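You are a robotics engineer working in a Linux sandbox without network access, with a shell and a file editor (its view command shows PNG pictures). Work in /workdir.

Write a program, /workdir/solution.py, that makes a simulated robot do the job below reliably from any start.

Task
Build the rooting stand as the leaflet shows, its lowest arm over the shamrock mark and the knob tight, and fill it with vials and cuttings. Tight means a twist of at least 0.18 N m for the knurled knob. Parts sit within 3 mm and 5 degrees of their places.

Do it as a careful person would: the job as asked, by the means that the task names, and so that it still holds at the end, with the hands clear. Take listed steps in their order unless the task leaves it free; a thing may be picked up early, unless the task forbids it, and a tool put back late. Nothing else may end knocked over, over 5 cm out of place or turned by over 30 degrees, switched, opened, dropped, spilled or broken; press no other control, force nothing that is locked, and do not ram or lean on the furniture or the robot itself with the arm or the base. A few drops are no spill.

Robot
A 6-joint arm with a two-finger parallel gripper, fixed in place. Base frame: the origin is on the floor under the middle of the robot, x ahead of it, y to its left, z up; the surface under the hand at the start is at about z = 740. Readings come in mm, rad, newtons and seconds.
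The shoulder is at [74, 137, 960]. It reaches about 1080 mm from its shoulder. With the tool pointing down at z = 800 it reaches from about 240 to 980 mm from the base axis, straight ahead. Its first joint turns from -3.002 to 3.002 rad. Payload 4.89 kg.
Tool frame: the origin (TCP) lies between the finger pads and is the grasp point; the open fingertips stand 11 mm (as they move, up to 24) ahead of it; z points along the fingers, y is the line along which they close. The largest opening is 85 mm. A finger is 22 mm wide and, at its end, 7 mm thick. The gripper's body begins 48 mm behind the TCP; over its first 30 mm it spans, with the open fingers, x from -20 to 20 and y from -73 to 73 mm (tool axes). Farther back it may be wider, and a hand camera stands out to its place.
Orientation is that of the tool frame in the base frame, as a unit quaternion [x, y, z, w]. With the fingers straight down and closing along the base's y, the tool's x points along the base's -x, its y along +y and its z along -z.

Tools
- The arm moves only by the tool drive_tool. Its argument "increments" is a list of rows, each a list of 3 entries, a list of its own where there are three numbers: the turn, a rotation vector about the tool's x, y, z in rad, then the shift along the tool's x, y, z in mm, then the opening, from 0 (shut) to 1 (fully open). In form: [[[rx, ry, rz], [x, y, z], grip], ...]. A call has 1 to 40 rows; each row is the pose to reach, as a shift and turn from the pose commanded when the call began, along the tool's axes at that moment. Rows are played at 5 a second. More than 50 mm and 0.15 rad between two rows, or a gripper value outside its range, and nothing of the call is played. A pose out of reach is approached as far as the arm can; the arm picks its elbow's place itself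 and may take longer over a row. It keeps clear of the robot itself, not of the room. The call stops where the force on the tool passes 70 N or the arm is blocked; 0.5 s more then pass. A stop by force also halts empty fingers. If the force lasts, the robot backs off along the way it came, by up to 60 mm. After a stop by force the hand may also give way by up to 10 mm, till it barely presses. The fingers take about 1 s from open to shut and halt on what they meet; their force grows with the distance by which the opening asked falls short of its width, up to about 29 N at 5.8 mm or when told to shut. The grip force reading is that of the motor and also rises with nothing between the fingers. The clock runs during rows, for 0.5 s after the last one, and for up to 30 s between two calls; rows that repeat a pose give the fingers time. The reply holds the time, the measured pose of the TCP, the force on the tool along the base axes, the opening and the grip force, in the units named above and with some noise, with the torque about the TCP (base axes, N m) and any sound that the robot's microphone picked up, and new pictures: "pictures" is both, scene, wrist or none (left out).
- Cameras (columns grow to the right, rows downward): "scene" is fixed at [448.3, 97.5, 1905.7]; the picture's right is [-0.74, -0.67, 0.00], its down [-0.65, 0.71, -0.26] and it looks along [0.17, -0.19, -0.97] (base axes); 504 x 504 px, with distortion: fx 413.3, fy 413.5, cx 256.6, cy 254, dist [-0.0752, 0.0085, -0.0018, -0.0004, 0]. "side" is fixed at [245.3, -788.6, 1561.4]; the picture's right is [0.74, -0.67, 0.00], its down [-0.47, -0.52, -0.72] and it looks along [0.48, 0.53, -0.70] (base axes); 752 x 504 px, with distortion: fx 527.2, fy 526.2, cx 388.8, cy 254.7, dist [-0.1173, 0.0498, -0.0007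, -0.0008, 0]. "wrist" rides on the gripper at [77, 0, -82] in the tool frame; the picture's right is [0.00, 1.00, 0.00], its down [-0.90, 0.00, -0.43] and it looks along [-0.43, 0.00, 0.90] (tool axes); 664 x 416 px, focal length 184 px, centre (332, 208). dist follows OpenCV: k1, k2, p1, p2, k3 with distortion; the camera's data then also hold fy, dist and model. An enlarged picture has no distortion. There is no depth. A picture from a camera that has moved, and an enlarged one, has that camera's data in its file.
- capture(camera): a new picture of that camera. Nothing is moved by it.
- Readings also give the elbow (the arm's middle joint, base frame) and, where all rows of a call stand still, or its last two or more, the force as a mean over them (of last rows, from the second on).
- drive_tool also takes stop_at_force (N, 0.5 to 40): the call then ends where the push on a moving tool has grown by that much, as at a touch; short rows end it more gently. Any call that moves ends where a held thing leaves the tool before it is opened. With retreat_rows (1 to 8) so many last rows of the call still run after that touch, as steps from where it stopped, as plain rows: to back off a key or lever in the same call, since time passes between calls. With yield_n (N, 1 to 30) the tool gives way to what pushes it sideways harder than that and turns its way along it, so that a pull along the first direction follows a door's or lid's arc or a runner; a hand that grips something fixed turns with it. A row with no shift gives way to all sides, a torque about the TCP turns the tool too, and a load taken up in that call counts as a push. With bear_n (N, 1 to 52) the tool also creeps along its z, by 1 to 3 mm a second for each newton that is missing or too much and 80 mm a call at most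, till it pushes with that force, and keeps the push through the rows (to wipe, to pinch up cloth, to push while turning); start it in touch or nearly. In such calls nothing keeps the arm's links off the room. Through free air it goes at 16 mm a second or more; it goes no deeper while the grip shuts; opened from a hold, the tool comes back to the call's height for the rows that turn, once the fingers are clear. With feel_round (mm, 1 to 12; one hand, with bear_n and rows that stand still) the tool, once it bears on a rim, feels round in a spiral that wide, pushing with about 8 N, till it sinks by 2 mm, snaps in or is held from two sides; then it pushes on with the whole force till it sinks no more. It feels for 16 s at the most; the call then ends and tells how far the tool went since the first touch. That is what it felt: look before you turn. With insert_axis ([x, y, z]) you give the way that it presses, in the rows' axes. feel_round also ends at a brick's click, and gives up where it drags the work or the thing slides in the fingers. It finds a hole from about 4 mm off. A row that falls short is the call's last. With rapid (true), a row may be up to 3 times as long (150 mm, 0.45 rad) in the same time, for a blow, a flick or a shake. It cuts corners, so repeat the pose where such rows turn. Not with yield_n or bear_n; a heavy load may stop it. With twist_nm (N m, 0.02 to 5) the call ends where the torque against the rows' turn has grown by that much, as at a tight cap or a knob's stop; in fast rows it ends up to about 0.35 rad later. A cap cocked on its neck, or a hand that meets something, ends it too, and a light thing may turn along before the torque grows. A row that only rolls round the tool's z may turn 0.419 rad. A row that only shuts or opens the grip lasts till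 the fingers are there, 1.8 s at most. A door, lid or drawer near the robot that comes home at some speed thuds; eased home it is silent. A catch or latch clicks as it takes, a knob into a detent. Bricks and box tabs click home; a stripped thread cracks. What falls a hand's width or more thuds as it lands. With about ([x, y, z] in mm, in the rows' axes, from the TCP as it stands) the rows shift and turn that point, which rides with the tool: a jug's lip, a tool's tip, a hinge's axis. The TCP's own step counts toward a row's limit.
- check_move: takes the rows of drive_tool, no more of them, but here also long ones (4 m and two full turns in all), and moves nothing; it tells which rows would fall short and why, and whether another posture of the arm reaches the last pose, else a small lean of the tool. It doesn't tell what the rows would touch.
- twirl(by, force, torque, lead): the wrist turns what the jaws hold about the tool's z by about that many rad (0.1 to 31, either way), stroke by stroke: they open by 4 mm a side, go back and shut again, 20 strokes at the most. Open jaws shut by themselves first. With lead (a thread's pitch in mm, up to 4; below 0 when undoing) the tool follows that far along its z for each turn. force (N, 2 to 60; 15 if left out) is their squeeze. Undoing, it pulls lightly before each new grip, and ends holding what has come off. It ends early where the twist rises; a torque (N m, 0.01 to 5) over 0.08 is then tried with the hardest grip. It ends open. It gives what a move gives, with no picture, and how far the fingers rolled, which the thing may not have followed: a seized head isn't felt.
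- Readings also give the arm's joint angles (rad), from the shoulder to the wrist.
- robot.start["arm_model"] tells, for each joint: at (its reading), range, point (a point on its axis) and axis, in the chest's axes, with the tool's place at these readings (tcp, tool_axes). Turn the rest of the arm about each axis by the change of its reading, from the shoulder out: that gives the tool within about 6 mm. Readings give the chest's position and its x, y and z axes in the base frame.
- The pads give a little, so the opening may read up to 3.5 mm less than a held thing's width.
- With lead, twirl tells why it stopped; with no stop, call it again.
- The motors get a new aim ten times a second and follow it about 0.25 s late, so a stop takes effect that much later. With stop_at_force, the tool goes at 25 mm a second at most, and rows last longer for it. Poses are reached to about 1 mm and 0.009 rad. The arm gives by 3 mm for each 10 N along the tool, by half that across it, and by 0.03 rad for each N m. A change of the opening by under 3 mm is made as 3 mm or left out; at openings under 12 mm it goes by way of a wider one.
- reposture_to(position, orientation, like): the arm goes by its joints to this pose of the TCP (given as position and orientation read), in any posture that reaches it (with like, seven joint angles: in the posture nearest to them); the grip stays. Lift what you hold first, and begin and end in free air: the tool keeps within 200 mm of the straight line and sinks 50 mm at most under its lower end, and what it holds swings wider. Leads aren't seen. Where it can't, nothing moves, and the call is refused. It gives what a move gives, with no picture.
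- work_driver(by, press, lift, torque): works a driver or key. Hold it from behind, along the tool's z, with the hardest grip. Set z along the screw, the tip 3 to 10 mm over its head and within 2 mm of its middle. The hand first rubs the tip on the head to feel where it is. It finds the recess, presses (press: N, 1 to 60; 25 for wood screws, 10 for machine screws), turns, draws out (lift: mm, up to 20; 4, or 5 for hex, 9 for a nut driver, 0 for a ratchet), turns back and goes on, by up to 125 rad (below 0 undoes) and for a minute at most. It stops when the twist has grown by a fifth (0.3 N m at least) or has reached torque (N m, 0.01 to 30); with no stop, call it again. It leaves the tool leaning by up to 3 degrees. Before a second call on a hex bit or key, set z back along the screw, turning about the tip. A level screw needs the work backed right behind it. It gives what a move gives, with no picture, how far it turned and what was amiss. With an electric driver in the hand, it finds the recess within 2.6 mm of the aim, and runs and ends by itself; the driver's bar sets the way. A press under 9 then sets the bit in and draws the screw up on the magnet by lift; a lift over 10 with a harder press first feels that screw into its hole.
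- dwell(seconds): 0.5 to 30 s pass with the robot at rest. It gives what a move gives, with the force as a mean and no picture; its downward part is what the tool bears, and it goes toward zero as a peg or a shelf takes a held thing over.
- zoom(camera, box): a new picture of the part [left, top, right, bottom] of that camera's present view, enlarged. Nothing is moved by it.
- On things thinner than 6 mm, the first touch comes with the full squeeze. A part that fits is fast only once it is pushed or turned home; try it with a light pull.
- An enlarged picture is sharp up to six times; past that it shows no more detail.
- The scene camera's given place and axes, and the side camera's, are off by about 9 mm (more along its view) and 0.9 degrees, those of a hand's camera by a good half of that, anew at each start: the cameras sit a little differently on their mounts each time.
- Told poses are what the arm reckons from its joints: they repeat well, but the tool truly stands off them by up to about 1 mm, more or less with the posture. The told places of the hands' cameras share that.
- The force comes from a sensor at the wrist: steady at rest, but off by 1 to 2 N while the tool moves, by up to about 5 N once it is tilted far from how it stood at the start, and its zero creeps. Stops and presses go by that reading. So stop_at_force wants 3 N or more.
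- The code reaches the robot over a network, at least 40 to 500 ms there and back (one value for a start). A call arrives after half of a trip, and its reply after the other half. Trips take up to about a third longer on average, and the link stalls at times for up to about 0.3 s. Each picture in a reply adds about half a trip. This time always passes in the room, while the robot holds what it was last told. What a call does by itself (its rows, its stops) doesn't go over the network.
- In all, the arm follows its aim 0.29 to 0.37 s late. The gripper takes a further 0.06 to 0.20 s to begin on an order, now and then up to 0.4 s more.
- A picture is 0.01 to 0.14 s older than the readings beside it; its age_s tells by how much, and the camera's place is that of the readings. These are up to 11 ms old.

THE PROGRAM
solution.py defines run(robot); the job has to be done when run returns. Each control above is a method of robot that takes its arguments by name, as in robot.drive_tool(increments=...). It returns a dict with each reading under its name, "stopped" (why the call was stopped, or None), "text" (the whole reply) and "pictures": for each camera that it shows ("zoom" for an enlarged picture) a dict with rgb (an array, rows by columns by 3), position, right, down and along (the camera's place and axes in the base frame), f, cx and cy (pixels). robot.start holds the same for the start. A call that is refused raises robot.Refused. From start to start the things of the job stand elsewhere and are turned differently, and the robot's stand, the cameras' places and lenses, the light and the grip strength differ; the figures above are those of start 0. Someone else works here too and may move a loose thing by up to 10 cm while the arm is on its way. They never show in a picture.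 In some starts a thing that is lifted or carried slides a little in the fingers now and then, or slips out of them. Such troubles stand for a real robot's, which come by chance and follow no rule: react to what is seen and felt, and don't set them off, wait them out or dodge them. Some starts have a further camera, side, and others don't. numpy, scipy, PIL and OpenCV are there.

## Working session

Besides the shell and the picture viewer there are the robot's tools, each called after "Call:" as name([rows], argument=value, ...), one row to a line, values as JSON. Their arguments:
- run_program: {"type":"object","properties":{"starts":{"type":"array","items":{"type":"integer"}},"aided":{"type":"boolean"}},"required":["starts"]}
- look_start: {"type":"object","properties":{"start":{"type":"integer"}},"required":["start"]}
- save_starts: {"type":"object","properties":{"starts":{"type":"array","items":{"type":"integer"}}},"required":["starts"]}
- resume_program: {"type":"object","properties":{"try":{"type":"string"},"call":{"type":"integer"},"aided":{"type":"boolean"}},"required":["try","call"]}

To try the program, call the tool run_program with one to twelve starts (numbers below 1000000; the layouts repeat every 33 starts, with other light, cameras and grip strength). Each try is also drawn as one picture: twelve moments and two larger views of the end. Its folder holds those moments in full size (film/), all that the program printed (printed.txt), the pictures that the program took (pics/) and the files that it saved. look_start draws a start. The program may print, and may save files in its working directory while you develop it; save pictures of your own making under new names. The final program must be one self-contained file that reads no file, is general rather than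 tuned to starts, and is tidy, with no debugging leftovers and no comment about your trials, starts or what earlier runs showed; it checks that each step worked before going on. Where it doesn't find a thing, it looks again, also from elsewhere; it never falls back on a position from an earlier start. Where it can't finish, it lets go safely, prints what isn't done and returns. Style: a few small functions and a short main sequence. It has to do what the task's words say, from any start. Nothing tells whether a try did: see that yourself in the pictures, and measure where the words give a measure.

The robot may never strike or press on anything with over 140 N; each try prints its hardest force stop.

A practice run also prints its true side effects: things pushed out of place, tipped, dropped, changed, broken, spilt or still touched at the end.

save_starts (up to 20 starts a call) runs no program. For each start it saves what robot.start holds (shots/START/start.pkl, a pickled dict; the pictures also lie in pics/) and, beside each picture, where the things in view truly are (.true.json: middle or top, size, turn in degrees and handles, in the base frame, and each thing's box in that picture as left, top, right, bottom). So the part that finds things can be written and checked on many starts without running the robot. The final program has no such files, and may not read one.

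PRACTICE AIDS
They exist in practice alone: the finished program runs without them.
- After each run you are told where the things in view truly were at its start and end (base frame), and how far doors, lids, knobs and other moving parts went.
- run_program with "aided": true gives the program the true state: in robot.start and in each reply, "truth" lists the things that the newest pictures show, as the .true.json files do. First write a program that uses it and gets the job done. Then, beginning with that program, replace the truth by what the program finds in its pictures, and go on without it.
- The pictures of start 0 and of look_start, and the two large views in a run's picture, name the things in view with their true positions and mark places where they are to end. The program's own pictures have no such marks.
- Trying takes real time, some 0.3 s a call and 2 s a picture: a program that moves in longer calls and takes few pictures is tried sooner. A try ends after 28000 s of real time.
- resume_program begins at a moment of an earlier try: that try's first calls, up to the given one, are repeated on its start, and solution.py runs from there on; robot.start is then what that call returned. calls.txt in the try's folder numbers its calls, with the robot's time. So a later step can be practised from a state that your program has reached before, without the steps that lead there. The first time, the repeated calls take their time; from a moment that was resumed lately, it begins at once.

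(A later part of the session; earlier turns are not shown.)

Call:
run_program(starts=[0,2,3,5,6,7,8,9,10,11,13,17])

```text
start 0: the program ran to its end; ended at 113 s after 44 calls; force stops 0; side effects: none; picture: runs/010_start0/film.png
truly, at the start (base frame, mm): marble foot middle [727.0, -58.0, 838.0], turned -95.0 degrees; foot collar middle [753.0, 79.0, 746.0], turned -26.0 degrees; long sleeve middle [625.0, 235.0, 760.0], turned -159.0 degrees; oak arm middle [652.0, 379.0, 746.0], turned 49.0 degrees; spacer ring middle [653.0, -199.0, 748.0], turned -139.0 degrees; oak arm middle [651.0, 142.0, 746.0], turned 140.0 degrees; spacer ring middle [883.0, 138.0, 748.0], turned -52.0 degrees; oak arm middle [874.0, 286.0, 746.0], turned -114.0 degrees; spacer ring middle [808.0, 169.0, 748.0], turned 92.0 degrees; oak arm middle [837.0, 417.0, 746.0], turned 165.0 degrees; top washer middle [861.0, 16.0, 744.0], turned -156.0 degrees; blue vial middle [871.0, -42.0, 776.0], turned 21.0 degrees; spider plantlet middle [715.0, -609.0, 753.0], turned -135.0 degrees; blue vial middle [558.0, -3.0, 776.0], turned -165.0 degrees; purple cutting middle [552.0, -123.0, 754.0], turned 36.0 degrees; blue vial middle [840.0, -181.0, 776.0], turned -146.0 degrees
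truly, at the end (base frame, mm): marble foot middle [727.0, -58.0, 838.0], turned -95.0 degrees; foot collar middle [753.0, 79.0, 746.0], turned -26.0 degrees; long sleeve middle [625.0, 235.0, 760.0], turned -159.0 degrees; oak arm middle [652.0, 379.0, 746.0], turned 49.0 degrees; spacer ring middle [653.0, -199.0, 748.0], turned -139.0 degrees; oak arm middle [651.0, 142.0, 746.0], turned 140.0 degrees; spacer ring middle [883.0, 138.0, 748.0], turned -52.0 degrees; oak arm middle [874.0, 286.0, 746.0], turned -114.0 degrees; spacer ring middle [808.0, 169.0, 748.0], turned 92.0 degrees; oak arm middle [837.0, 417.0, 746.0], turned 165.0 degrees; top washer middle [861.0, 16.0, 744.0], turned -156.0 degrees; blue vial middle [871.0, -42.0, 776.0], turned 21.0 degrees; spider plantlet middle [715.0, -609.0, 753.0], turned -135.0 degrees; blue vial middle [558.0, -3.0, 776.0], turned -165.0 degrees; purple cutting middle [552.0, -123.0, 754.0], turned 36.0 degrees; blue vial middle [840.0, -181.0, 776.0], turned -146.0 degrees
{'foot': 1, 'low rack': 1, 'tall rack': 1, 'vial': 4, 'washer': 1, 'arm': 4, 'spacer': 3, 'sleeve': 1, 'collar': 1, 'knob': 1, 'spider': 2, 'purple': 2, 'leaflet': 1} min support 0.68

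start 2: the program ran to its end; ended at 99 s after 44 calls; force stops 0; side effects: none; picture: runs/010_start2/film.png
truly, at the start (base frame, mm): marble foot middle [428.0, 19.0, 838.0], turned 81.0 degrees; foot collar middle [459.0, 218.0, 746.0], turned 21.0 degrees; long sleeve middle [778.0, 168.0, 760.0], turned 93.0 degrees; oak arm middle [547.0, 422.0, 746.0], turned -91.0 degrees; spacer ring middle [694.0, 108.0, 748.0], turned 58.0 degrees; oak arm middle [612.0, 450.0, 746.0], turned -87.0 degrees; spacer ring middle [639.0, 193.0, 748.0], turned 4.0 degrees; oak arm middle [447.0, 370.0, 746.0], turned 113.0 degrees; spacer ring middle [808.0, 444.0, 748.0], turned -91.0 degrees; oak arm middle [723.0, 329.0, 746.0], turned 64.0 degrees; top washer middle [639.0, 143.0, 744.0], turned 178.0 degrees; blue vial middle [737.0, -438.0, 776.0], turned -9.0 degrees; spider plantlet middle [864.0, -446.0, 753.0], turned 113.0 degrees; blue vial middle [441.0, -396.0, 776.0], turned 66.0 degrees; purple cutting middle [533.0, 70.0, 753.0], turned 41.0 degrees; blue vial middle [734.0, -60.0, 776.0], turned 130.0 degrees
truly, at the end (base frame, mm): marble foot middle [428.0, 19.0, 838.0], turned 81.0 degrees; foot collar middle [459.0, 218.0, 746.0], turned 21.0 degrees; long sleeve middle [778.0, 168.0, 760.0], turned 93.0 degrees; oak arm middle [547.0, 422.0, 746.0], turned -91.0 degrees; spacer ring middle [694.0, 108.0, 748.0], turned 58.0 degrees; oak arm middle [612.0, 450.0, 746.0], turned -87.0 degrees; spacer ring middle [639.0, 193.0, 748.0], turned 4.0 degrees; oak arm middle [447.0, 370.0, 746.0], turned 113.0 degrees; spacer ring middle [808.0, 444.0, 748.0], turned -91.0 degrees; oak arm middle [723.0, 329.0, 746.0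], turned 64.0 degrees; top washer middle [639.0, 143.0, 744.0], turned 178.0 degrees; blue vial middle [737.0, -438.0, 776.0], turned -9.0 degrees; spider plantlet middle [864.0, -446.0, 753.0], turned 113.0 degrees; blue vial middle [441.0, -396.0, 776.0], turned 66.0 degrees; purple cutting middle [533.0, 70.0, 753.0], turned 41.0 degrees; blue vial middle [734.0, -60.0, 776.0], turned 130.0 degrees
{'foot': 1, 'tall rack': 1, 'low rack': 1, 'vial': 4, 'knob': 1, 'arm': 4, 'washer': 1, 'spacer': 3, 'sleeve': 1, 'collar': 1, 'purple': 2, 'spider': 2, 'leaflet': 1} min support 0.72

start 3: the program crashed; ended at 21 s after 10 calls; force stops 0; side effects: none; picture: runs/010_start3/film.png
truly, at the start (base frame, mm): marble foot middle [503.0, 463.0, 838.0], turned -49.0 degrees; foot collar middle [159.0, 453.0, 746.0], turned -124.0 degrees; long sleeve middle [385.0, 422.0, 760.0], turned 149.0 degrees; oak arm middle [30.0, 601.0, 746.0], turned -130.0 degrees; spacer ring middle [146.0, 718.0, 748.0], turned 144.0 degrees; oak arm middle [304.0, 787.0, 746.0], turned 151.0 degrees; spacer ring middle [151.0, 627.0, 748.0], turned 130.0 degrees; oak arm middle [9.0, 795.0, 746.0], turned -23.0 degrees; spacer ring middle [66.0, 467.0, 748.0], turned 161.0 degrees; oak arm middle [389.0, 593.0, 746.0], turned -43.0 degrees; top washer middle [301.0, 681.0, 744.0], turned 80.0 degrees; blue vial middle [532.0, 246.0, 776.0], turned 120.0 degrees; spider plantlet middle [800.0, 584.0, 753.0], turned -9.0 degrees; blue vial middle [632.0, 147.0, 776.0], turned 10.0 degrees; purple cutting middle [658.0, 384.0, 770.0], turned 48.0 degrees; blue vial middle [460.0, 329.0, 776.0], turned 109.0 degrees
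truly, at the end (base frame, mm): marble foot middle [503.0, 463.0, 838.0], turned -49.0 degrees; foot collar middle [159.0, 453.0, 746.0], turned -124.0 degrees; long sleeve middle [385.0, 422.0, 760.0], turned 149.0 degrees; oak arm middle [30.0, 601.0, 746.0], turned -130.0 degrees; spacer ring middle [146.0, 718.0, 748.0], turned 144.0 degrees; oak arm middle [304.0, 787.0, 746.0], turned 151.0 degrees; spacer ring middle [151.0, 627.0, 748.0], turned 130.0 degrees; oak arm middle [9.0, 795.0, 746.0], turned -23.0 degrees; spacer ring middle [66.0, 467.0, 748.0], turned 161.0 degrees; oak arm middle [389.0, 593.0, 746.0], turned -43.0 degrees; top washer middle [301.0, 681.0, 744.0], turned 80.0 degrees; blue vial middle [532.0, 246.0, 776.0], turned 120.0 degrees; spider plantlet middle [800.0, 584.0, 753.0], turned -9.0 degrees; blue vial middle [632.0, 147.0, 776.0], turned 10.0 degrees; purple cutting middle [658.0, 384.0, 770.0], turned 48.0 degrees; blue vial middle [460.0, 329.0, 776.0], turned 109.0 degrees
Traceback (most recent call last):
  File "solution.py", line 902, in run
    bench.get_bearings()
    ~~~~~~~~~~~~~~~~~~^^
  File "solution.py", line 874, in get_bearings
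    views = self.survey_views()
  File "solution.py", line 845, in survey_views
    return self.visit([self.polar(self.facing + azimuth, radius, 370) @ pointing(heading, tilt)
           ~~~~~~~~~~^^^^^^^^^^^^^^^^^^^^^^^^^^^^^^^^^^^^^^^^^^^^^^^^^^^^^^^^^^^^^^^^^^^^^^^^^^
  File "solution.py", line 838, in visit
    self.travel(pose)
    ~~~~~~~~~~~^^^^^^
  File "solution.py", line 828, in travel
    raise Setback("the way was blocked")
<run_path>.Setback: the way was blocked

start 5: the program ran to its end; ended at 102 s after 44 calls; force stops 0; side effects: none; picture: runs/010_start5/film.png
truly, at the start (base frame, mm): marble foot middle [357.0, 612.0, 838.0], turned -45.0 degrees; foot collar middle [461.0, 680.0, 746.0], turned 76.0 degrees; long sleeve middle [117.0, 665.0, 760.0], turned -66.0 degrees; oak arm middle [-131.0, 773.0, 746.0], turned 147.0 degrees; spacer ring middle [263.0, 452.0, 748.0], turned 3.0 degrees; oak arm middle [23.0, 764.0, 746.0], turned -112.0 degrees; spacer ring middle [-54.0, 857.0, 748.0], turned 167.0 degrees; oak arm middle [126.0, 911.0, 746.0], turned -101.0 degrees; spacer ring middle [150.0, 520.0, 748.0], turned 54.0 degrees; oak arm middle [211.0, 978.0, 746.0], turned -57.0 degrees; top washer middle [276.0, 863.0, 744.0], turned -150.0 degrees; blue vial middle [726.0, 623.0, 776.0], turned -96.0 degrees; spider plantlet middle [489.0, 643.0, 755.0], turned -6.0 degrees; blue vial middle [329.0, 392.0, 776.0], turned 5.0 degrees; purple cutting middle [405.0, 490.0, 757.0], turned -69.0 degrees; blue vial middle [353.0, 456.0, 776.0], turned -176.0 degrees
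truly, at the end (base frame, mm): marble foot middle [357.0, 612.0, 838.0], turned -45.0 degrees; foot collar middle [461.0, 680.0, 746.0], turned 76.0 degrees; long sleeve middle [117.0, 665.0, 760.0], turned -66.0 degrees; oak arm middle [-131.0, 773.0, 746.0], turned 147.0 degrees; spacer ring middle [263.0, 452.0, 748.0], turned 3.0 degrees; oak arm middle [23.0, 764.0, 746.0], turned -112.0 degrees; spacer ring middle [-54.0, 857.0, 748.0], turned 167.0 degrees; oak arm middle [126.0, 911.0, 746.0], turned -101.0 degrees; spacer ring middle [150.0, 520.0, 748.0], turned 54.0 degrees; oak arm middle [211.0, 978.0, 746.0], turned -57.0 degrees; top washer middle [276.0, 863.0, 744.0], turned -150.0 degrees; blue vial middle [726.0, 623.0, 776.0], turned -96.0 degrees; spider plantlet middle [489.0, 643.0, 755.0], turned -6.0 degrees; blue vial middle [329.0, 392.0, 776.0], turned 5.0 degrees; purple cutting middle [405.0, 490.0, 757.0], turned -69.0 degrees; blue vial middle [353.0, 456.0, 776.0], turned -176.0 degrees
{'foot': 1, 'low rack': 1, 'vial': 3, 'knob': 1, 'collar': 1, 'washer': 1, 'spacer': 3, 'arm': 3, 'sleeve': 1, 'spider': 2, 'purple': 2, 'leaflet': 1} min support 0.46

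start 6: the program ran to its end; ended at 106 s after 44 calls; force stops 0; side effects: none; picture: runs/010_start6/film.png
truly, at the start (base frame, mm): marble foot middle [675.0, 276.0, 838.0], turned -89.0 degrees; foot collar middle [587.0, 112.0, 746.0], turned 84.0 degrees; long sleeve middle [843.0, 602.0, 760.0], turned 17.0 degrees; oak arm middle [544.0, 637.0, 746.0], turned -166.0 degrees; spacer ring middle [319.0, 404.0, 748.0], turned 102.0 degrees; oak arm middle [626.0, 406.0, 746.0], turned 158.0 degrees; spacer ring middle [744.0, 403.0, 748.0], turned -29.0 degrees; oak arm middle [664.0, 561.0, 746.0], turned 61.0 degrees; spacer ring middle [901.0, 529.0, 748.0], turned 146.0 degrees; oak arm middle [512.0, 350.0, 746.0], turned 112.0 degrees; top washer middle [521.0, 526.0, 744.0], turned 12.0 degrees; blue vial middle [436.0, 258.0, 776.0], turned 5.0 degrees; spider plantlet middle [293.0, -148.0, 754.0], turned 108.0 degrees; blue vial middle [582.0, 21.0, 776.0], turned -154.0 degrees; purple cutting middle [759.0, 188.0, 757.0], turned -170.0 degrees; blue vial middle [872.0, -53.0, 776.0], turned -81.0 degrees
truly, at the end (base frame, mm): marble foot middle [675.0, 276.0, 838.0], turned -89.0 degrees; foot collar middle [587.0, 112.0, 746.0], turned 84.0 degrees; long sleeve middle [843.0, 602.0, 760.0], turned 17.0 degrees; oak arm middle [544.0, 637.0, 746.0], turned -166.0 degrees; spacer ring middle [319.0, 404.0, 748.0], turned 102.0 degrees; oak arm middle [626.0, 406.0, 746.0], turned 158.0 degrees; spacer ring middle [744.0, 403.0, 748.0], turned -29.0 degrees; oak arm middle [664.0, 561.0, 746.0], turned 61.0 degrees; spacer ring middle [901.0, 529.0, 748.0], turned 146.0 degrees; oak arm middle [512.0, 350.0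, 746.0], turned 112.0 degrees; top washer middle [521.0, 526.0, 744.0], turned 12.0 degrees; blue vial middle [436.0, 258.0, 776.0], turned 5.0 degrees; spider plantlet middle [293.0, -148.0, 754.0], turned 108.0 degrees; blue vial middle [582.0, 21.0, 776.0], turned -154.0 degrees; purple cutting middle [759.0, 188.0, 757.0], turned -170.0 degrees; blue vial middle [872.0, -53.0, 776.0], turned -81.0 degrees
{'foot': 1, 'tall rack': 1, 'low rack': 1, 'spacer': 3, 'vial': 4, 'knob': 1, 'arm': 4, 'sleeve': 1, 'washer': 1, 'collar': 1, 'purple': 2, 'spider': 1, 'leaflet': 1} min support 0.53

start 7: the program crashed; ended at 21 s after 10 calls; force stops 0; side effects: none; picture: runs/010_start7/film.png
truly, at the start (base frame, mm): marble foot middle [310.0, 432.0, 838.0], turned -74.0 degrees; foot collar middle [473.0, 651.0, 746.0], turned 151.0 degrees; long sleeve middle [73.0, 591.0, 760.0], turned 179.0 degrees; oak arm middle [40.0, 729.0, 746.0], turned 137.0 degrees; spacer ring middle [528.0, 612.0, 748.0], turned -177.0 degrees; oak arm middle [213.0, 684.0, 746.0], turned -8.0 degrees; spacer ring middle [333.0, 882.0, 748.0], turned 75.0 degrees; oak arm middle [371.0, 786.0, 746.0], turned -61.0 degrees; spacer ring middle [327.0, 650.0, 748.0], turned -101.0 degrees; oak arm middle [189.0, 926.0, 746.0], turned -92.0 degrees; top washer middle [385.0, 570.0, 744.0], turned -106.0 degrees; blue vial middle [481.0, 487.0, 776.0], turned -49.0 degrees; spider plantlet middle [890.0, 257.0, 753.0], turned -126.0 degrees; blue vial middle [473.0, 210.0, 776.0], turned -106.0 degrees; purple cutting middle [484.0, 408.0, 757.0], turned 160.0 degrees; blue vial middle [548.0, 501.0, 776.0], turned 149.0 degrees
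truly, at the end (base frame, mm): marble foot middle [310.0, 432.0, 838.0], turned -74.0 degrees; foot collar middle [473.0, 651.0, 746.0], turned 151.0 degrees; long sleeve middle [73.0, 591.0, 760.0], turned 179.0 degrees; oak arm middle [40.0, 729.0, 746.0], turned 137.0 degrees; spacer ring middle [528.0, 612.0, 748.0], turned -177.0 degrees; oak arm middle [213.0, 684.0, 746.0], turned -8.0 degrees; spacer ring middle [333.0, 882.0, 748.0], turned 75.0 degrees; oak arm middle [371.0, 786.0, 746.0], turned -61.0 degrees; spacer ring middle [327.0, 650.0, 748.0], turned -101.0 degrees; oak arm middle [189.0, 926.0, 746.0], turned -92.0 degrees; top washer middle [385.0, 570.0, 744.0], turned -106.0 degrees; blue vial middle [481.0, 487.0, 776.0], turned -49.0 degrees; spider plantlet middle [890.0, 257.0, 753.0], turned -126.0 degrees; blue vial middle [473.0, 210.0, 776.0], turned -106.0 degrees; purple cutting middle [484.0, 408.0, 757.0], turned 160.0 degrees; blue vial middle [548.0, 501.0, 776.0], turned 149.0 degrees
Traceback (most recent call last):
  File "solution.py", line 902, in run
    bench.get_bearings()
    ~~~~~~~~~~~~~~~~~~^^
  File "solution.py", line 874, in get_bearings
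    views = self.survey_views()
  File "solution.py", line 845, in survey_views
    return self.visit([self.polar(self.facing + azimuth, radius, 370) @ pointing(heading, tilt)
           ~~~~~~~~~~^^^^^^^^^^^^^^^^^^^^^^^^^^^^^^^^^^^^^^^^^^^^^^^^^^^^^^^^^^^^^^^^^^^^^^^^^^
  File "solution.py", line 838, in visit
    self.travel(pose)
    ~~~~~~~~~~~^^^^^^
  File "solution.py", line 828, in travel
    raise Setback("the way was blocked")
<run_path>.Setback: the way was blocked

start 8: the program ran to its end; ended at 101 s after 44 calls; force stops 0; side effects: none; picture: runs/010_start8/film.png
truly, at the start (base frame, mm): marble foot middle [592.0, 187.0, 838.0], turned -91.0 degrees; foot collar middle [722.0, 244.0, 746.0], turned -50.0 degrees; long sleeve middle [808.0, 548.0, 760.0], turned -154.0 degrees; oak arm middle [348.0, 417.0, 746.0], turned 146.0 degrees; spacer ring middle [562.0, 635.0, 748.0], turned -11.0 degrees; oak arm middle [669.0, 366.0, 746.0], turned -164.0 degrees; spacer ring middle [498.0, 329.0, 748.0], turned -78.0 degrees; oak arm middle [479.0, 452.0, 746.0], turned -1.0 degrees; spacer ring middle [579.0, 476.0, 748.0], turned -177.0 degrees; oak arm middle [678.0, 522.0, 746.0], turned 82.0 degrees; top washer middle [680.0, 693.0, 744.0], turned 112.0 degrees; blue vial middle [772.0, 4.0, 776.0], turned 45.0 degrees; spider plantlet middle [477.0, 186.0, 754.0], turned -70.0 degrees; blue vial middle [625.0, -260.0, 776.0], turned -149.0 degrees; purple cutting middle [674.0, -298.0, 753.0], turned 118.0 degrees; blue vial middle [415.0, -39.0, 776.0], turned -31.0 degrees
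truly, at the end (base frame, mm): marble foot middle [592.0, 187.0, 838.0], turned -91.0 degrees; foot collar middle [722.0, 244.0, 746.0], turned -50.0 degrees; long sleeve middle [808.0, 548.0, 760.0], turned -154.0 degrees; oak arm middle [348.0, 417.0, 746.0], turned 146.0 degrees; spacer ring middle [562.0, 635.0, 748.0], turned -11.0 degrees; oak arm middle [669.0, 366.0, 746.0], turned -164.0 degrees; spacer ring middle [498.0, 329.0, 748.0], turned -78.0 degrees; oak arm middle [479.0, 452.0, 746.0], turned -1.0 degrees; spacer ring middle [579.0, 476.0, 748.0], turned -177.0 degrees; oak arm middle [678.0, 522.0, 746.0], turned 82.0 degrees; top washer middle [680.0, 693.0, 744.0], turned 112.0 degrees; blue vial middle [772.0, 4.0, 776.0], turned 45.0 degrees; spider plantlet middle [477.0, 186.0, 754.0], turned -70.0 degrees; blue vial middle [625.0, -260.0, 776.0], turned -149.0 degrees; purple cutting middle [674.0, -298.0, 753.0], turned 118.0 degrees; blue vial middle [415.0, -39.0, 776.0], turned -31.0 degrees
{'foot': 1, 'tall rack': 1, 'low rack': 1, 'sleeve': 1, 'washer': 1, 'spacer': 3, 'vial': 4, 'arm': 4, 'knob': 1, 'collar': 1, 'spider': 2, 'purple': 2, 'leaflet': 1} min support 0.52

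start 9: the program crashed; ended at 23 s after 10 calls; force stops 0; side effects: none; picture: runs/010_start9/film.png
truly, at the start (base frame, mm): marble foot middle [376.0, 613.0, 838.0], turned -49.0 degrees; foot collar middle [144.0, 711.0, 746.0], turned 94.0 degrees; long sleeve middle [511.0, 557.0, 760.0], turned -128.0 degrees; oak arm middle [95.0, 873.0, 746.0], turned -105.0 degrees; spacer ring middle [302.0, 861.0, 748.0], turned 42.0 degrees; oak arm middle [-37.0, 665.0, 746.0], turned -157.0 degrees; spacer ring middle [88.0, 662.0, 748.0], turned -44.0 degrees; oak arm middle [148.0, 583.0, 746.0], turned -136.0 degrees; spacer ring middle [495.0, 672.0, 748.0], turned 38.0 degrees; oak arm middle [214.0, 960.0, 746.0], turned -20.0 degrees; top washer middle [266.0, 670.0, 744.0], turned 50.0 degrees; blue vial middle [387.0, 335.0, 776.0], turned 60.0 degrees; spider plantlet middle [164.0, 404.0, 757.0], turned -120.0 degrees; blue vial middle [373.0, 234.0, 776.0], turned 170.0 degrees; purple cutting middle [623.0, 248.0, 757.0], turned 78.0 degrees; blue vial middle [392.0, 772.0, 776.0], turned -72.0 degrees
truly, at the end (base frame, mm): marble foot middle [376.0, 613.0, 838.0], turned -49.0 degrees; foot collar middle [144.0, 711.0, 746.0], turned 94.0 degrees; long sleeve middle [511.0, 557.0, 760.0], turned -128.0 degrees; oak arm middle [95.0, 873.0, 746.0], turned -105.0 degrees; spacer ring middle [302.0, 861.0, 748.0], turned 42.0 degrees; oak arm middle [-37.0, 665.0, 746.0], turned -157.0 degrees; spacer ring middle [88.0, 662.0, 748.0], turned -44.0 degrees; oak arm middle [148.0, 583.0, 746.0], turned -136.0 degrees; spacer ring middle [495.0, 672.0, 748.0], turned 38.0 degrees; oak arm middle [214.0, 960.0, 746.0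], turned -20.0 degrees; top washer middle [266.0, 670.0, 744.0], turned 50.0 degrees; blue vial middle [387.0, 335.0, 776.0], turned 60.0 degrees; spider plantlet middle [164.0, 404.0, 757.0], turned -120.0 degrees; blue vial middle [373.0, 234.0, 776.0], turned 170.0 degrees; purple cutting middle [623.0, 248.0, 757.0], turned 78.0 degrees; blue vial middle [392.0, 772.0, 776.0], turned -72.0 degrees
Traceback (most recent call last):
  File "solution.py", line 902, in run
    bench.get_bearings()
    ~~~~~~~~~~~~~~~~~~^^
  File "solution.py", line 874, in get_bearings
    views = self.survey_views()
  File "solution.py", line 845, in survey_views
    return self.visit([self.polar(self.facing + azimuth, radius, 370) @ pointing(heading, tilt)
           ~~~~~~~~~~^^^^^^^^^^^^^^^^^^^^^^^^^^^^^^^^^^^^^^^^^^^^^^^^^^^^^^^^^^^^^^^^^^^^^^^^^^
  File "solution.py", line 838, in visit
    self.travel(pose)
    ~~~~~~~~~~~^^^^^^
  File "solution.py", line 828, in travel
    raise Setback("the way was blocked")
<run_path>.Setback: the way was blocked

start 10: the program ran to its end; ended at 108 s after 44 calls; force stops 0; side effects: none; picture: runs/010_start10/film.png
truly, at the start (base frame, mm): marble foot middle [673.0, -147.0, 838.0], turned -74.0 degrees; foot collar middle [513.0, -21.0, 746.0], turned 85.0 degrees; long sleeve middle [749.0, 243.0, 760.0], turned -19.0 degrees; oak arm middle [773.0, 81.0, 746.0], turned -104.0 degrees; spacer ring middle [842.0, 145.0, 748.0], turned 125.0 degrees; oak arm middle [567.0, 197.0, 746.0], turned 126.0 degrees; spacer ring middle [583.0, 371.0, 748.0], turned -73.0 degrees; oak arm middle [833.0, 264.0, 746.0], turned 128.0 degrees; spacer ring middle [752.0, 310.0, 748.0], turned 73.0 degrees; oak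 arm middle [578.0, 59.0, 746.0], turned 167.0 degrees; top washer middle [498.0, -149.0, 744.0], turned 86.0 degrees; blue vial middle [803.0, -192.0, 776.0], turned 106.0 degrees; spider plantlet middle [390.0, -498.0, 753.0], turned 42.0 degrees; blue vial middle [765.0, -576.0, 776.0], turned 72.0 degrees; purple cutting middle [925.0, -543.0, 757.0], turned 11.0 degrees; blue vial middle [432.0, -433.0, 776.0], turned -120.0 degrees
truly, at the end (base frame, mm): marble foot middle [673.0, -147.0, 838.0], turned -74.0 degrees; foot collar middle [513.0, -21.0, 746.0], turned 85.0 degrees; long sleeve middle [749.0, 243.0, 760.0], turned -19.0 degrees; oak arm middle [773.0, 81.0, 746.0], turned -104.0 degrees; spacer ring middle [842.0, 145.0, 748.0], turned 125.0 degrees; oak arm middle [567.0, 197.0, 746.0], turned 126.0 degrees; spacer ring middle [583.0, 371.0, 748.0], turned -73.0 degrees; oak arm middle [833.0, 264.0, 746.0], turned 128.0 degrees; spacer ring middle [752.0, 310.0, 748.0], turned 73.0 degrees; oak arm middle [578.0, 59.0, 746.0], turned 167.0 degrees; top washer middle [498.0, -149.0, 744.0], turned 86.0 degrees; blue vial middle [803.0, -192.0, 776.0], turned 106.0 degrees; spider plantlet middle [390.0, -498.0, 753.0], turned 42.0 degrees; blue vial middle [765.0, -576.0, 776.0], turned 72.0 degrees; purple cutting middle [925.0, -543.0, 757.0], turned 11.0 degrees; blue vial middle [432.0, -433.0, 776.0], turned -120.0 degrees
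{'foot': 1, 'low rack': 1, 'tall rack': 1, 'vial': 4, 'knob': 1, 'washer': 1, 'arm': 3, 'collar': 1, 'spacer': 3, 'sleeve': 1, 'purple': 2, 'spider': 2, 'leaflet': 1} min support 0.50

start 11: the program ran to its end; ended at 102 s after 44 calls; force stops 0; side effects: none; picture: runs/010_start11/film.png
truly, at the start (base frame, mm): marble foot middle [352.0, 667.0, 838.0], turned 147.0 degrees; foot collar middle [-39.0, 589.0, 746.0], turned 16.0 degrees; long sleeve middle [174.0, 543.0, 760.0], turned -55.0 degrees; oak arm middle [-57.0, 767.0, 746.0], turned -48.0 degrees; spacer ring middle [267.0, 505.0, 748.0], turned 65.0 degrees; oak arm middle [116.0, 659.0, 746.0], turned -64.0 degrees; spacer ring middle [287.0, 559.0, 748.0], turned 121.0 degrees; oak arm middle [24.0, 927.0, 746.0], turned 44.0 degrees; spacer ring middle [126.0, 775.0, 748.0], turned -129.0 degrees; oak arm middle [231.0, 929.0, 746.0], turned -155.0 degrees; top washer middle [164.0, 864.0, 744.0], turned 59.0 degrees; blue vial middle [700.0, 323.0, 776.0], turned 90.0 degrees; spider plantlet middle [260.0, 460.0, 756.0], turned -88.0 degrees; blue vial middle [438.0, 506.0, 776.0], turned 117.0 degrees; purple cutting middle [670.0, 270.0, 753.0], turned -58.0 degrees; blue vial middle [253.0, 291.0, 776.0], turned -90.0 degrees
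truly, at the end (base frame, mm): marble foot middle [352.0, 667.0, 838.0], turned 147.0 degrees; foot collar middle [-39.0, 589.0, 746.0], turned 16.0 degrees; long sleeve middle [174.0, 543.0, 760.0], turned -55.0 degrees; oak arm middle [-57.0, 767.0, 746.0], turned -48.0 degrees; spacer ring middle [267.0, 505.0, 748.0], turned 65.0 degrees; oak arm middle [116.0, 659.0, 746.0], turned -64.0 degrees; spacer ring middle [287.0, 559.0, 748.0], turned 121.0 degrees; oak arm middle [24.0, 927.0, 746.0], turned 44.0 degrees; spacer ring middle [126.0, 775.0, 748.0], turned -129.0 degrees; oak arm middle [231.0, 929.0, 746.0], turned -155.0 degrees; top washer middle [164.0, 864.0, 744.0], turned 59.0 degrees; blue vial middle [700.0, 323.0, 776.0], turned 90.0 degrees; spider plantlet middle [260.0, 460.0, 756.0], turned -88.0 degrees; blue vial middle [438.0, 506.0, 776.0], turned 117.0 degrees; purple cutting middle [670.0, 270.0, 753.0], turned -58.0 degrees; blue vial middle [253.0, 291.0, 776.0], turned -90.0 degrees
{'foot': 1, 'low rack': 1, 'tall rack': 1, 'vial': 4, 'washer': 1, 'spacer': 3, 'knob': 1, 'sleeve': 1, 'arm': 4, 'collar': 1, 'purple': 2, 'spider': 2, 'leaflet': 1} min support 0.67

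start 13: the program crashed; ended at 18 s after 10 calls; force stops 0; side effects: none; picture: runs/010_start13/film.png
truly, at the start (base frame, mm): marble foot middle [388.0, 520.0, 838.0], turned -51.0 degrees; foot collar middle [372.0, 356.0, 746.0], turned -41.0 degrees; long sleeve middle [473.0, 632.0, 760.0], turned -48.0 degrees; oak arm middle [200.0, 546.0, 746.0], turned -134.0 degrees; spacer ring middle [296.0, 684.0, 748.0], turned 12.0 degrees; oak arm middle [59.0, 733.0, 746.0], turned -48.0 degrees; spacer ring middle [359.0, 904.0, 748.0], turned 41.0 degrees; oak arm middle [168.0, 757.0, 746.0], turned -23.0 degrees; spacer ring middle [307.0, 801.0, 748.0], turned -149.0 degrees; oak arm middle [208.0, 870.0, 746.0], turned 143.0 degrees; top washer middle [429.0, 669.0, 744.0], turned -89.0 degrees; blue vial middle [386.0, 271.0, 776.0], turned 44.0 degrees; spider plantlet middle [490.0, 215.0, 753.0], turned 5.0 degrees; blue vial middle [688.0, 455.0, 776.0], turned -29.0 degrees; purple cutting middle [804.0, 587.0, 757.0], turned 172.0 degrees; blue vial middle [353.0, 228.0, 776.0], turned -47.0 degrees
truly, at the end (base frame, mm): marble foot middle [388.0, 520.0, 838.0], turned -51.0 degrees; foot collar middle [372.0, 356.0, 746.0], turned -41.0 degrees; long sleeve middle [473.0, 632.0, 760.0], turned -48.0 degrees; oak arm middle [200.0, 546.0, 746.0], turned -134.0 degrees; spacer ring middle [296.0, 684.0, 748.0], turned 12.0 degrees; oak arm middle [59.0, 733.0, 746.0], turned -48.0 degrees; spacer ring middle [359.0, 904.0, 748.0], turned 41.0 degrees; oak arm middle [168.0, 757.0, 746.0], turned -23.0 degrees; spacer ring middle [307.0, 801.0, 748.0], turned -149.0 degrees; oak arm middle [208.0, 870.0,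 746.0], turned 143.0 degrees; top washer middle [429.0, 669.0, 744.0], turned -89.0 degrees; blue vial middle [386.0, 271.0, 776.0], turned 44.0 degrees; spider plantlet middle [490.0, 215.0, 753.0], turned 5.0 degrees; blue vial middle [688.0, 455.0, 776.0], turned -29.0 degrees; purple cutting middle [804.0, 587.0, 757.0], turned 172.0 degrees; blue vial middle [353.0, 228.0, 776.0], turned -47.0 degrees
Traceback (most recent call last):
  File "solution.py", line 902, in run
    bench.get_bearings()
    ~~~~~~~~~~~~~~~~~~^^
  File "solution.py", line 874, in get_bearings
    views = self.survey_views()
  File "solution.py", line 845, in survey_views
    return self.visit([self.polar(self.facing + azimuth, radius, 370) @ pointing(heading, tilt)
           ~~~~~~~~~~^^^^^^^^^^^^^^^^^^^^^^^^^^^^^^^^^^^^^^^^^^^^^^^^^^^^^^^^^^^^^^^^^^^^^^^^^^
  File "solution.py", line 838, in visit
    self.travel(pose)
    ~~~~~~~~~~~^^^^^^
  File "solution.py", line 828, in travel
    raise Setback("the way was blocked")
<run_path>.Setback: the way was blocked

start 17: the program ran to its end; ended at 100 s after 44 calls; force stops 0; side effects: none; picture: runs/010_start17/film.png
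truly, at the start (base frame, mm): marble foot middle [437.0, 496.0, 838.0], turned -38.0 degrees; foot collar middle [82.0, 629.0, 746.0], turned -48.0 degrees; long sleeve middle [307.0, 785.0, 760.0], turned -62.0 degrees; oak arm middle [277.0, 412.0, 746.0], turned 31.0 degrees; spacer ring middle [283.0, 661.0, 748.0], turned -145.0 degrees; oak arm middle [245.0, 521.0, 746.0], turned -148.0 degrees; spacer ring middle [311.0, 865.0, 748.0], turned 131.0 degrees; oak arm middle [202.0, 806.0, 746.0], turned 80.0 degrees; spacer ring middle [125.0, 713.0, 748.0], turned 98.0 degrees; oak arm middle [402.0, 894.0, 746.0], turned 150.0 degrees; top washer middle [342.0, 641.0, 744.0], turned 166.0 degrees; blue vial middle [488.0, 614.0, 776.0], turned 77.0 degrees; spider plantlet middle [537.0, 341.0, 756.0], turned 85.0 degrees; blue vial middle [849.0, 227.0, 776.0], turned 115.0 degrees; purple cutting middle [454.0, 94.0, 757.0], turned -33.0 degrees; blue vial middle [597.0, 403.0, 776.0], turned -111.0 degrees
truly, at the end (base frame, mm): marble foot middle [437.0, 496.0, 838.0], turned -38.0 degrees; foot collar middle [82.0, 629.0, 746.0], turned -48.0 degrees; long sleeve middle [307.0, 785.0, 760.0], turned -62.0 degrees; oak arm middle [277.0, 412.0, 746.0], turned 31.0 degrees; spacer ring middle [283.0, 661.0, 748.0], turned -145.0 degrees; oak arm middle [245.0, 521.0, 746.0], turned -148.0 degrees; spacer ring middle [311.0, 865.0, 748.0], turned 131.0 degrees; oak arm middle [202.0, 806.0, 746.0], turned 80.0 degrees; spacer ring middle [125.0, 713.0, 748.0], turned 98.0 degrees; oak arm middle [402.0, 894.0, 746.0], turned 150.0 degrees; top washer middle [342.0, 641.0, 744.0], turned 166.0 degrees; blue vial middle [488.0, 614.0, 776.0],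 turned 77.0 degrees; spider plantlet middle [537.0, 341.0, 756.0], turned 85.0 degrees; blue vial middle [849.0, 227.0, 776.0], turned 115.0 degrees; purple cutting middle [454.0, 94.0, 757.0], turned -33.0 degrees; blue vial middle [597.0, 403.0, 776.0], turned -111.0 degrees
{'foot': 1, 'low rack': 1, 'tall rack': 1, 'vial': 4, 'knob': 2, 'arm': 4, 'spacer': 3, 'washer': 1, 'collar': 1, 'spider': 2, 'purple': 2, 'leaflet': 1} min support 0.53
```

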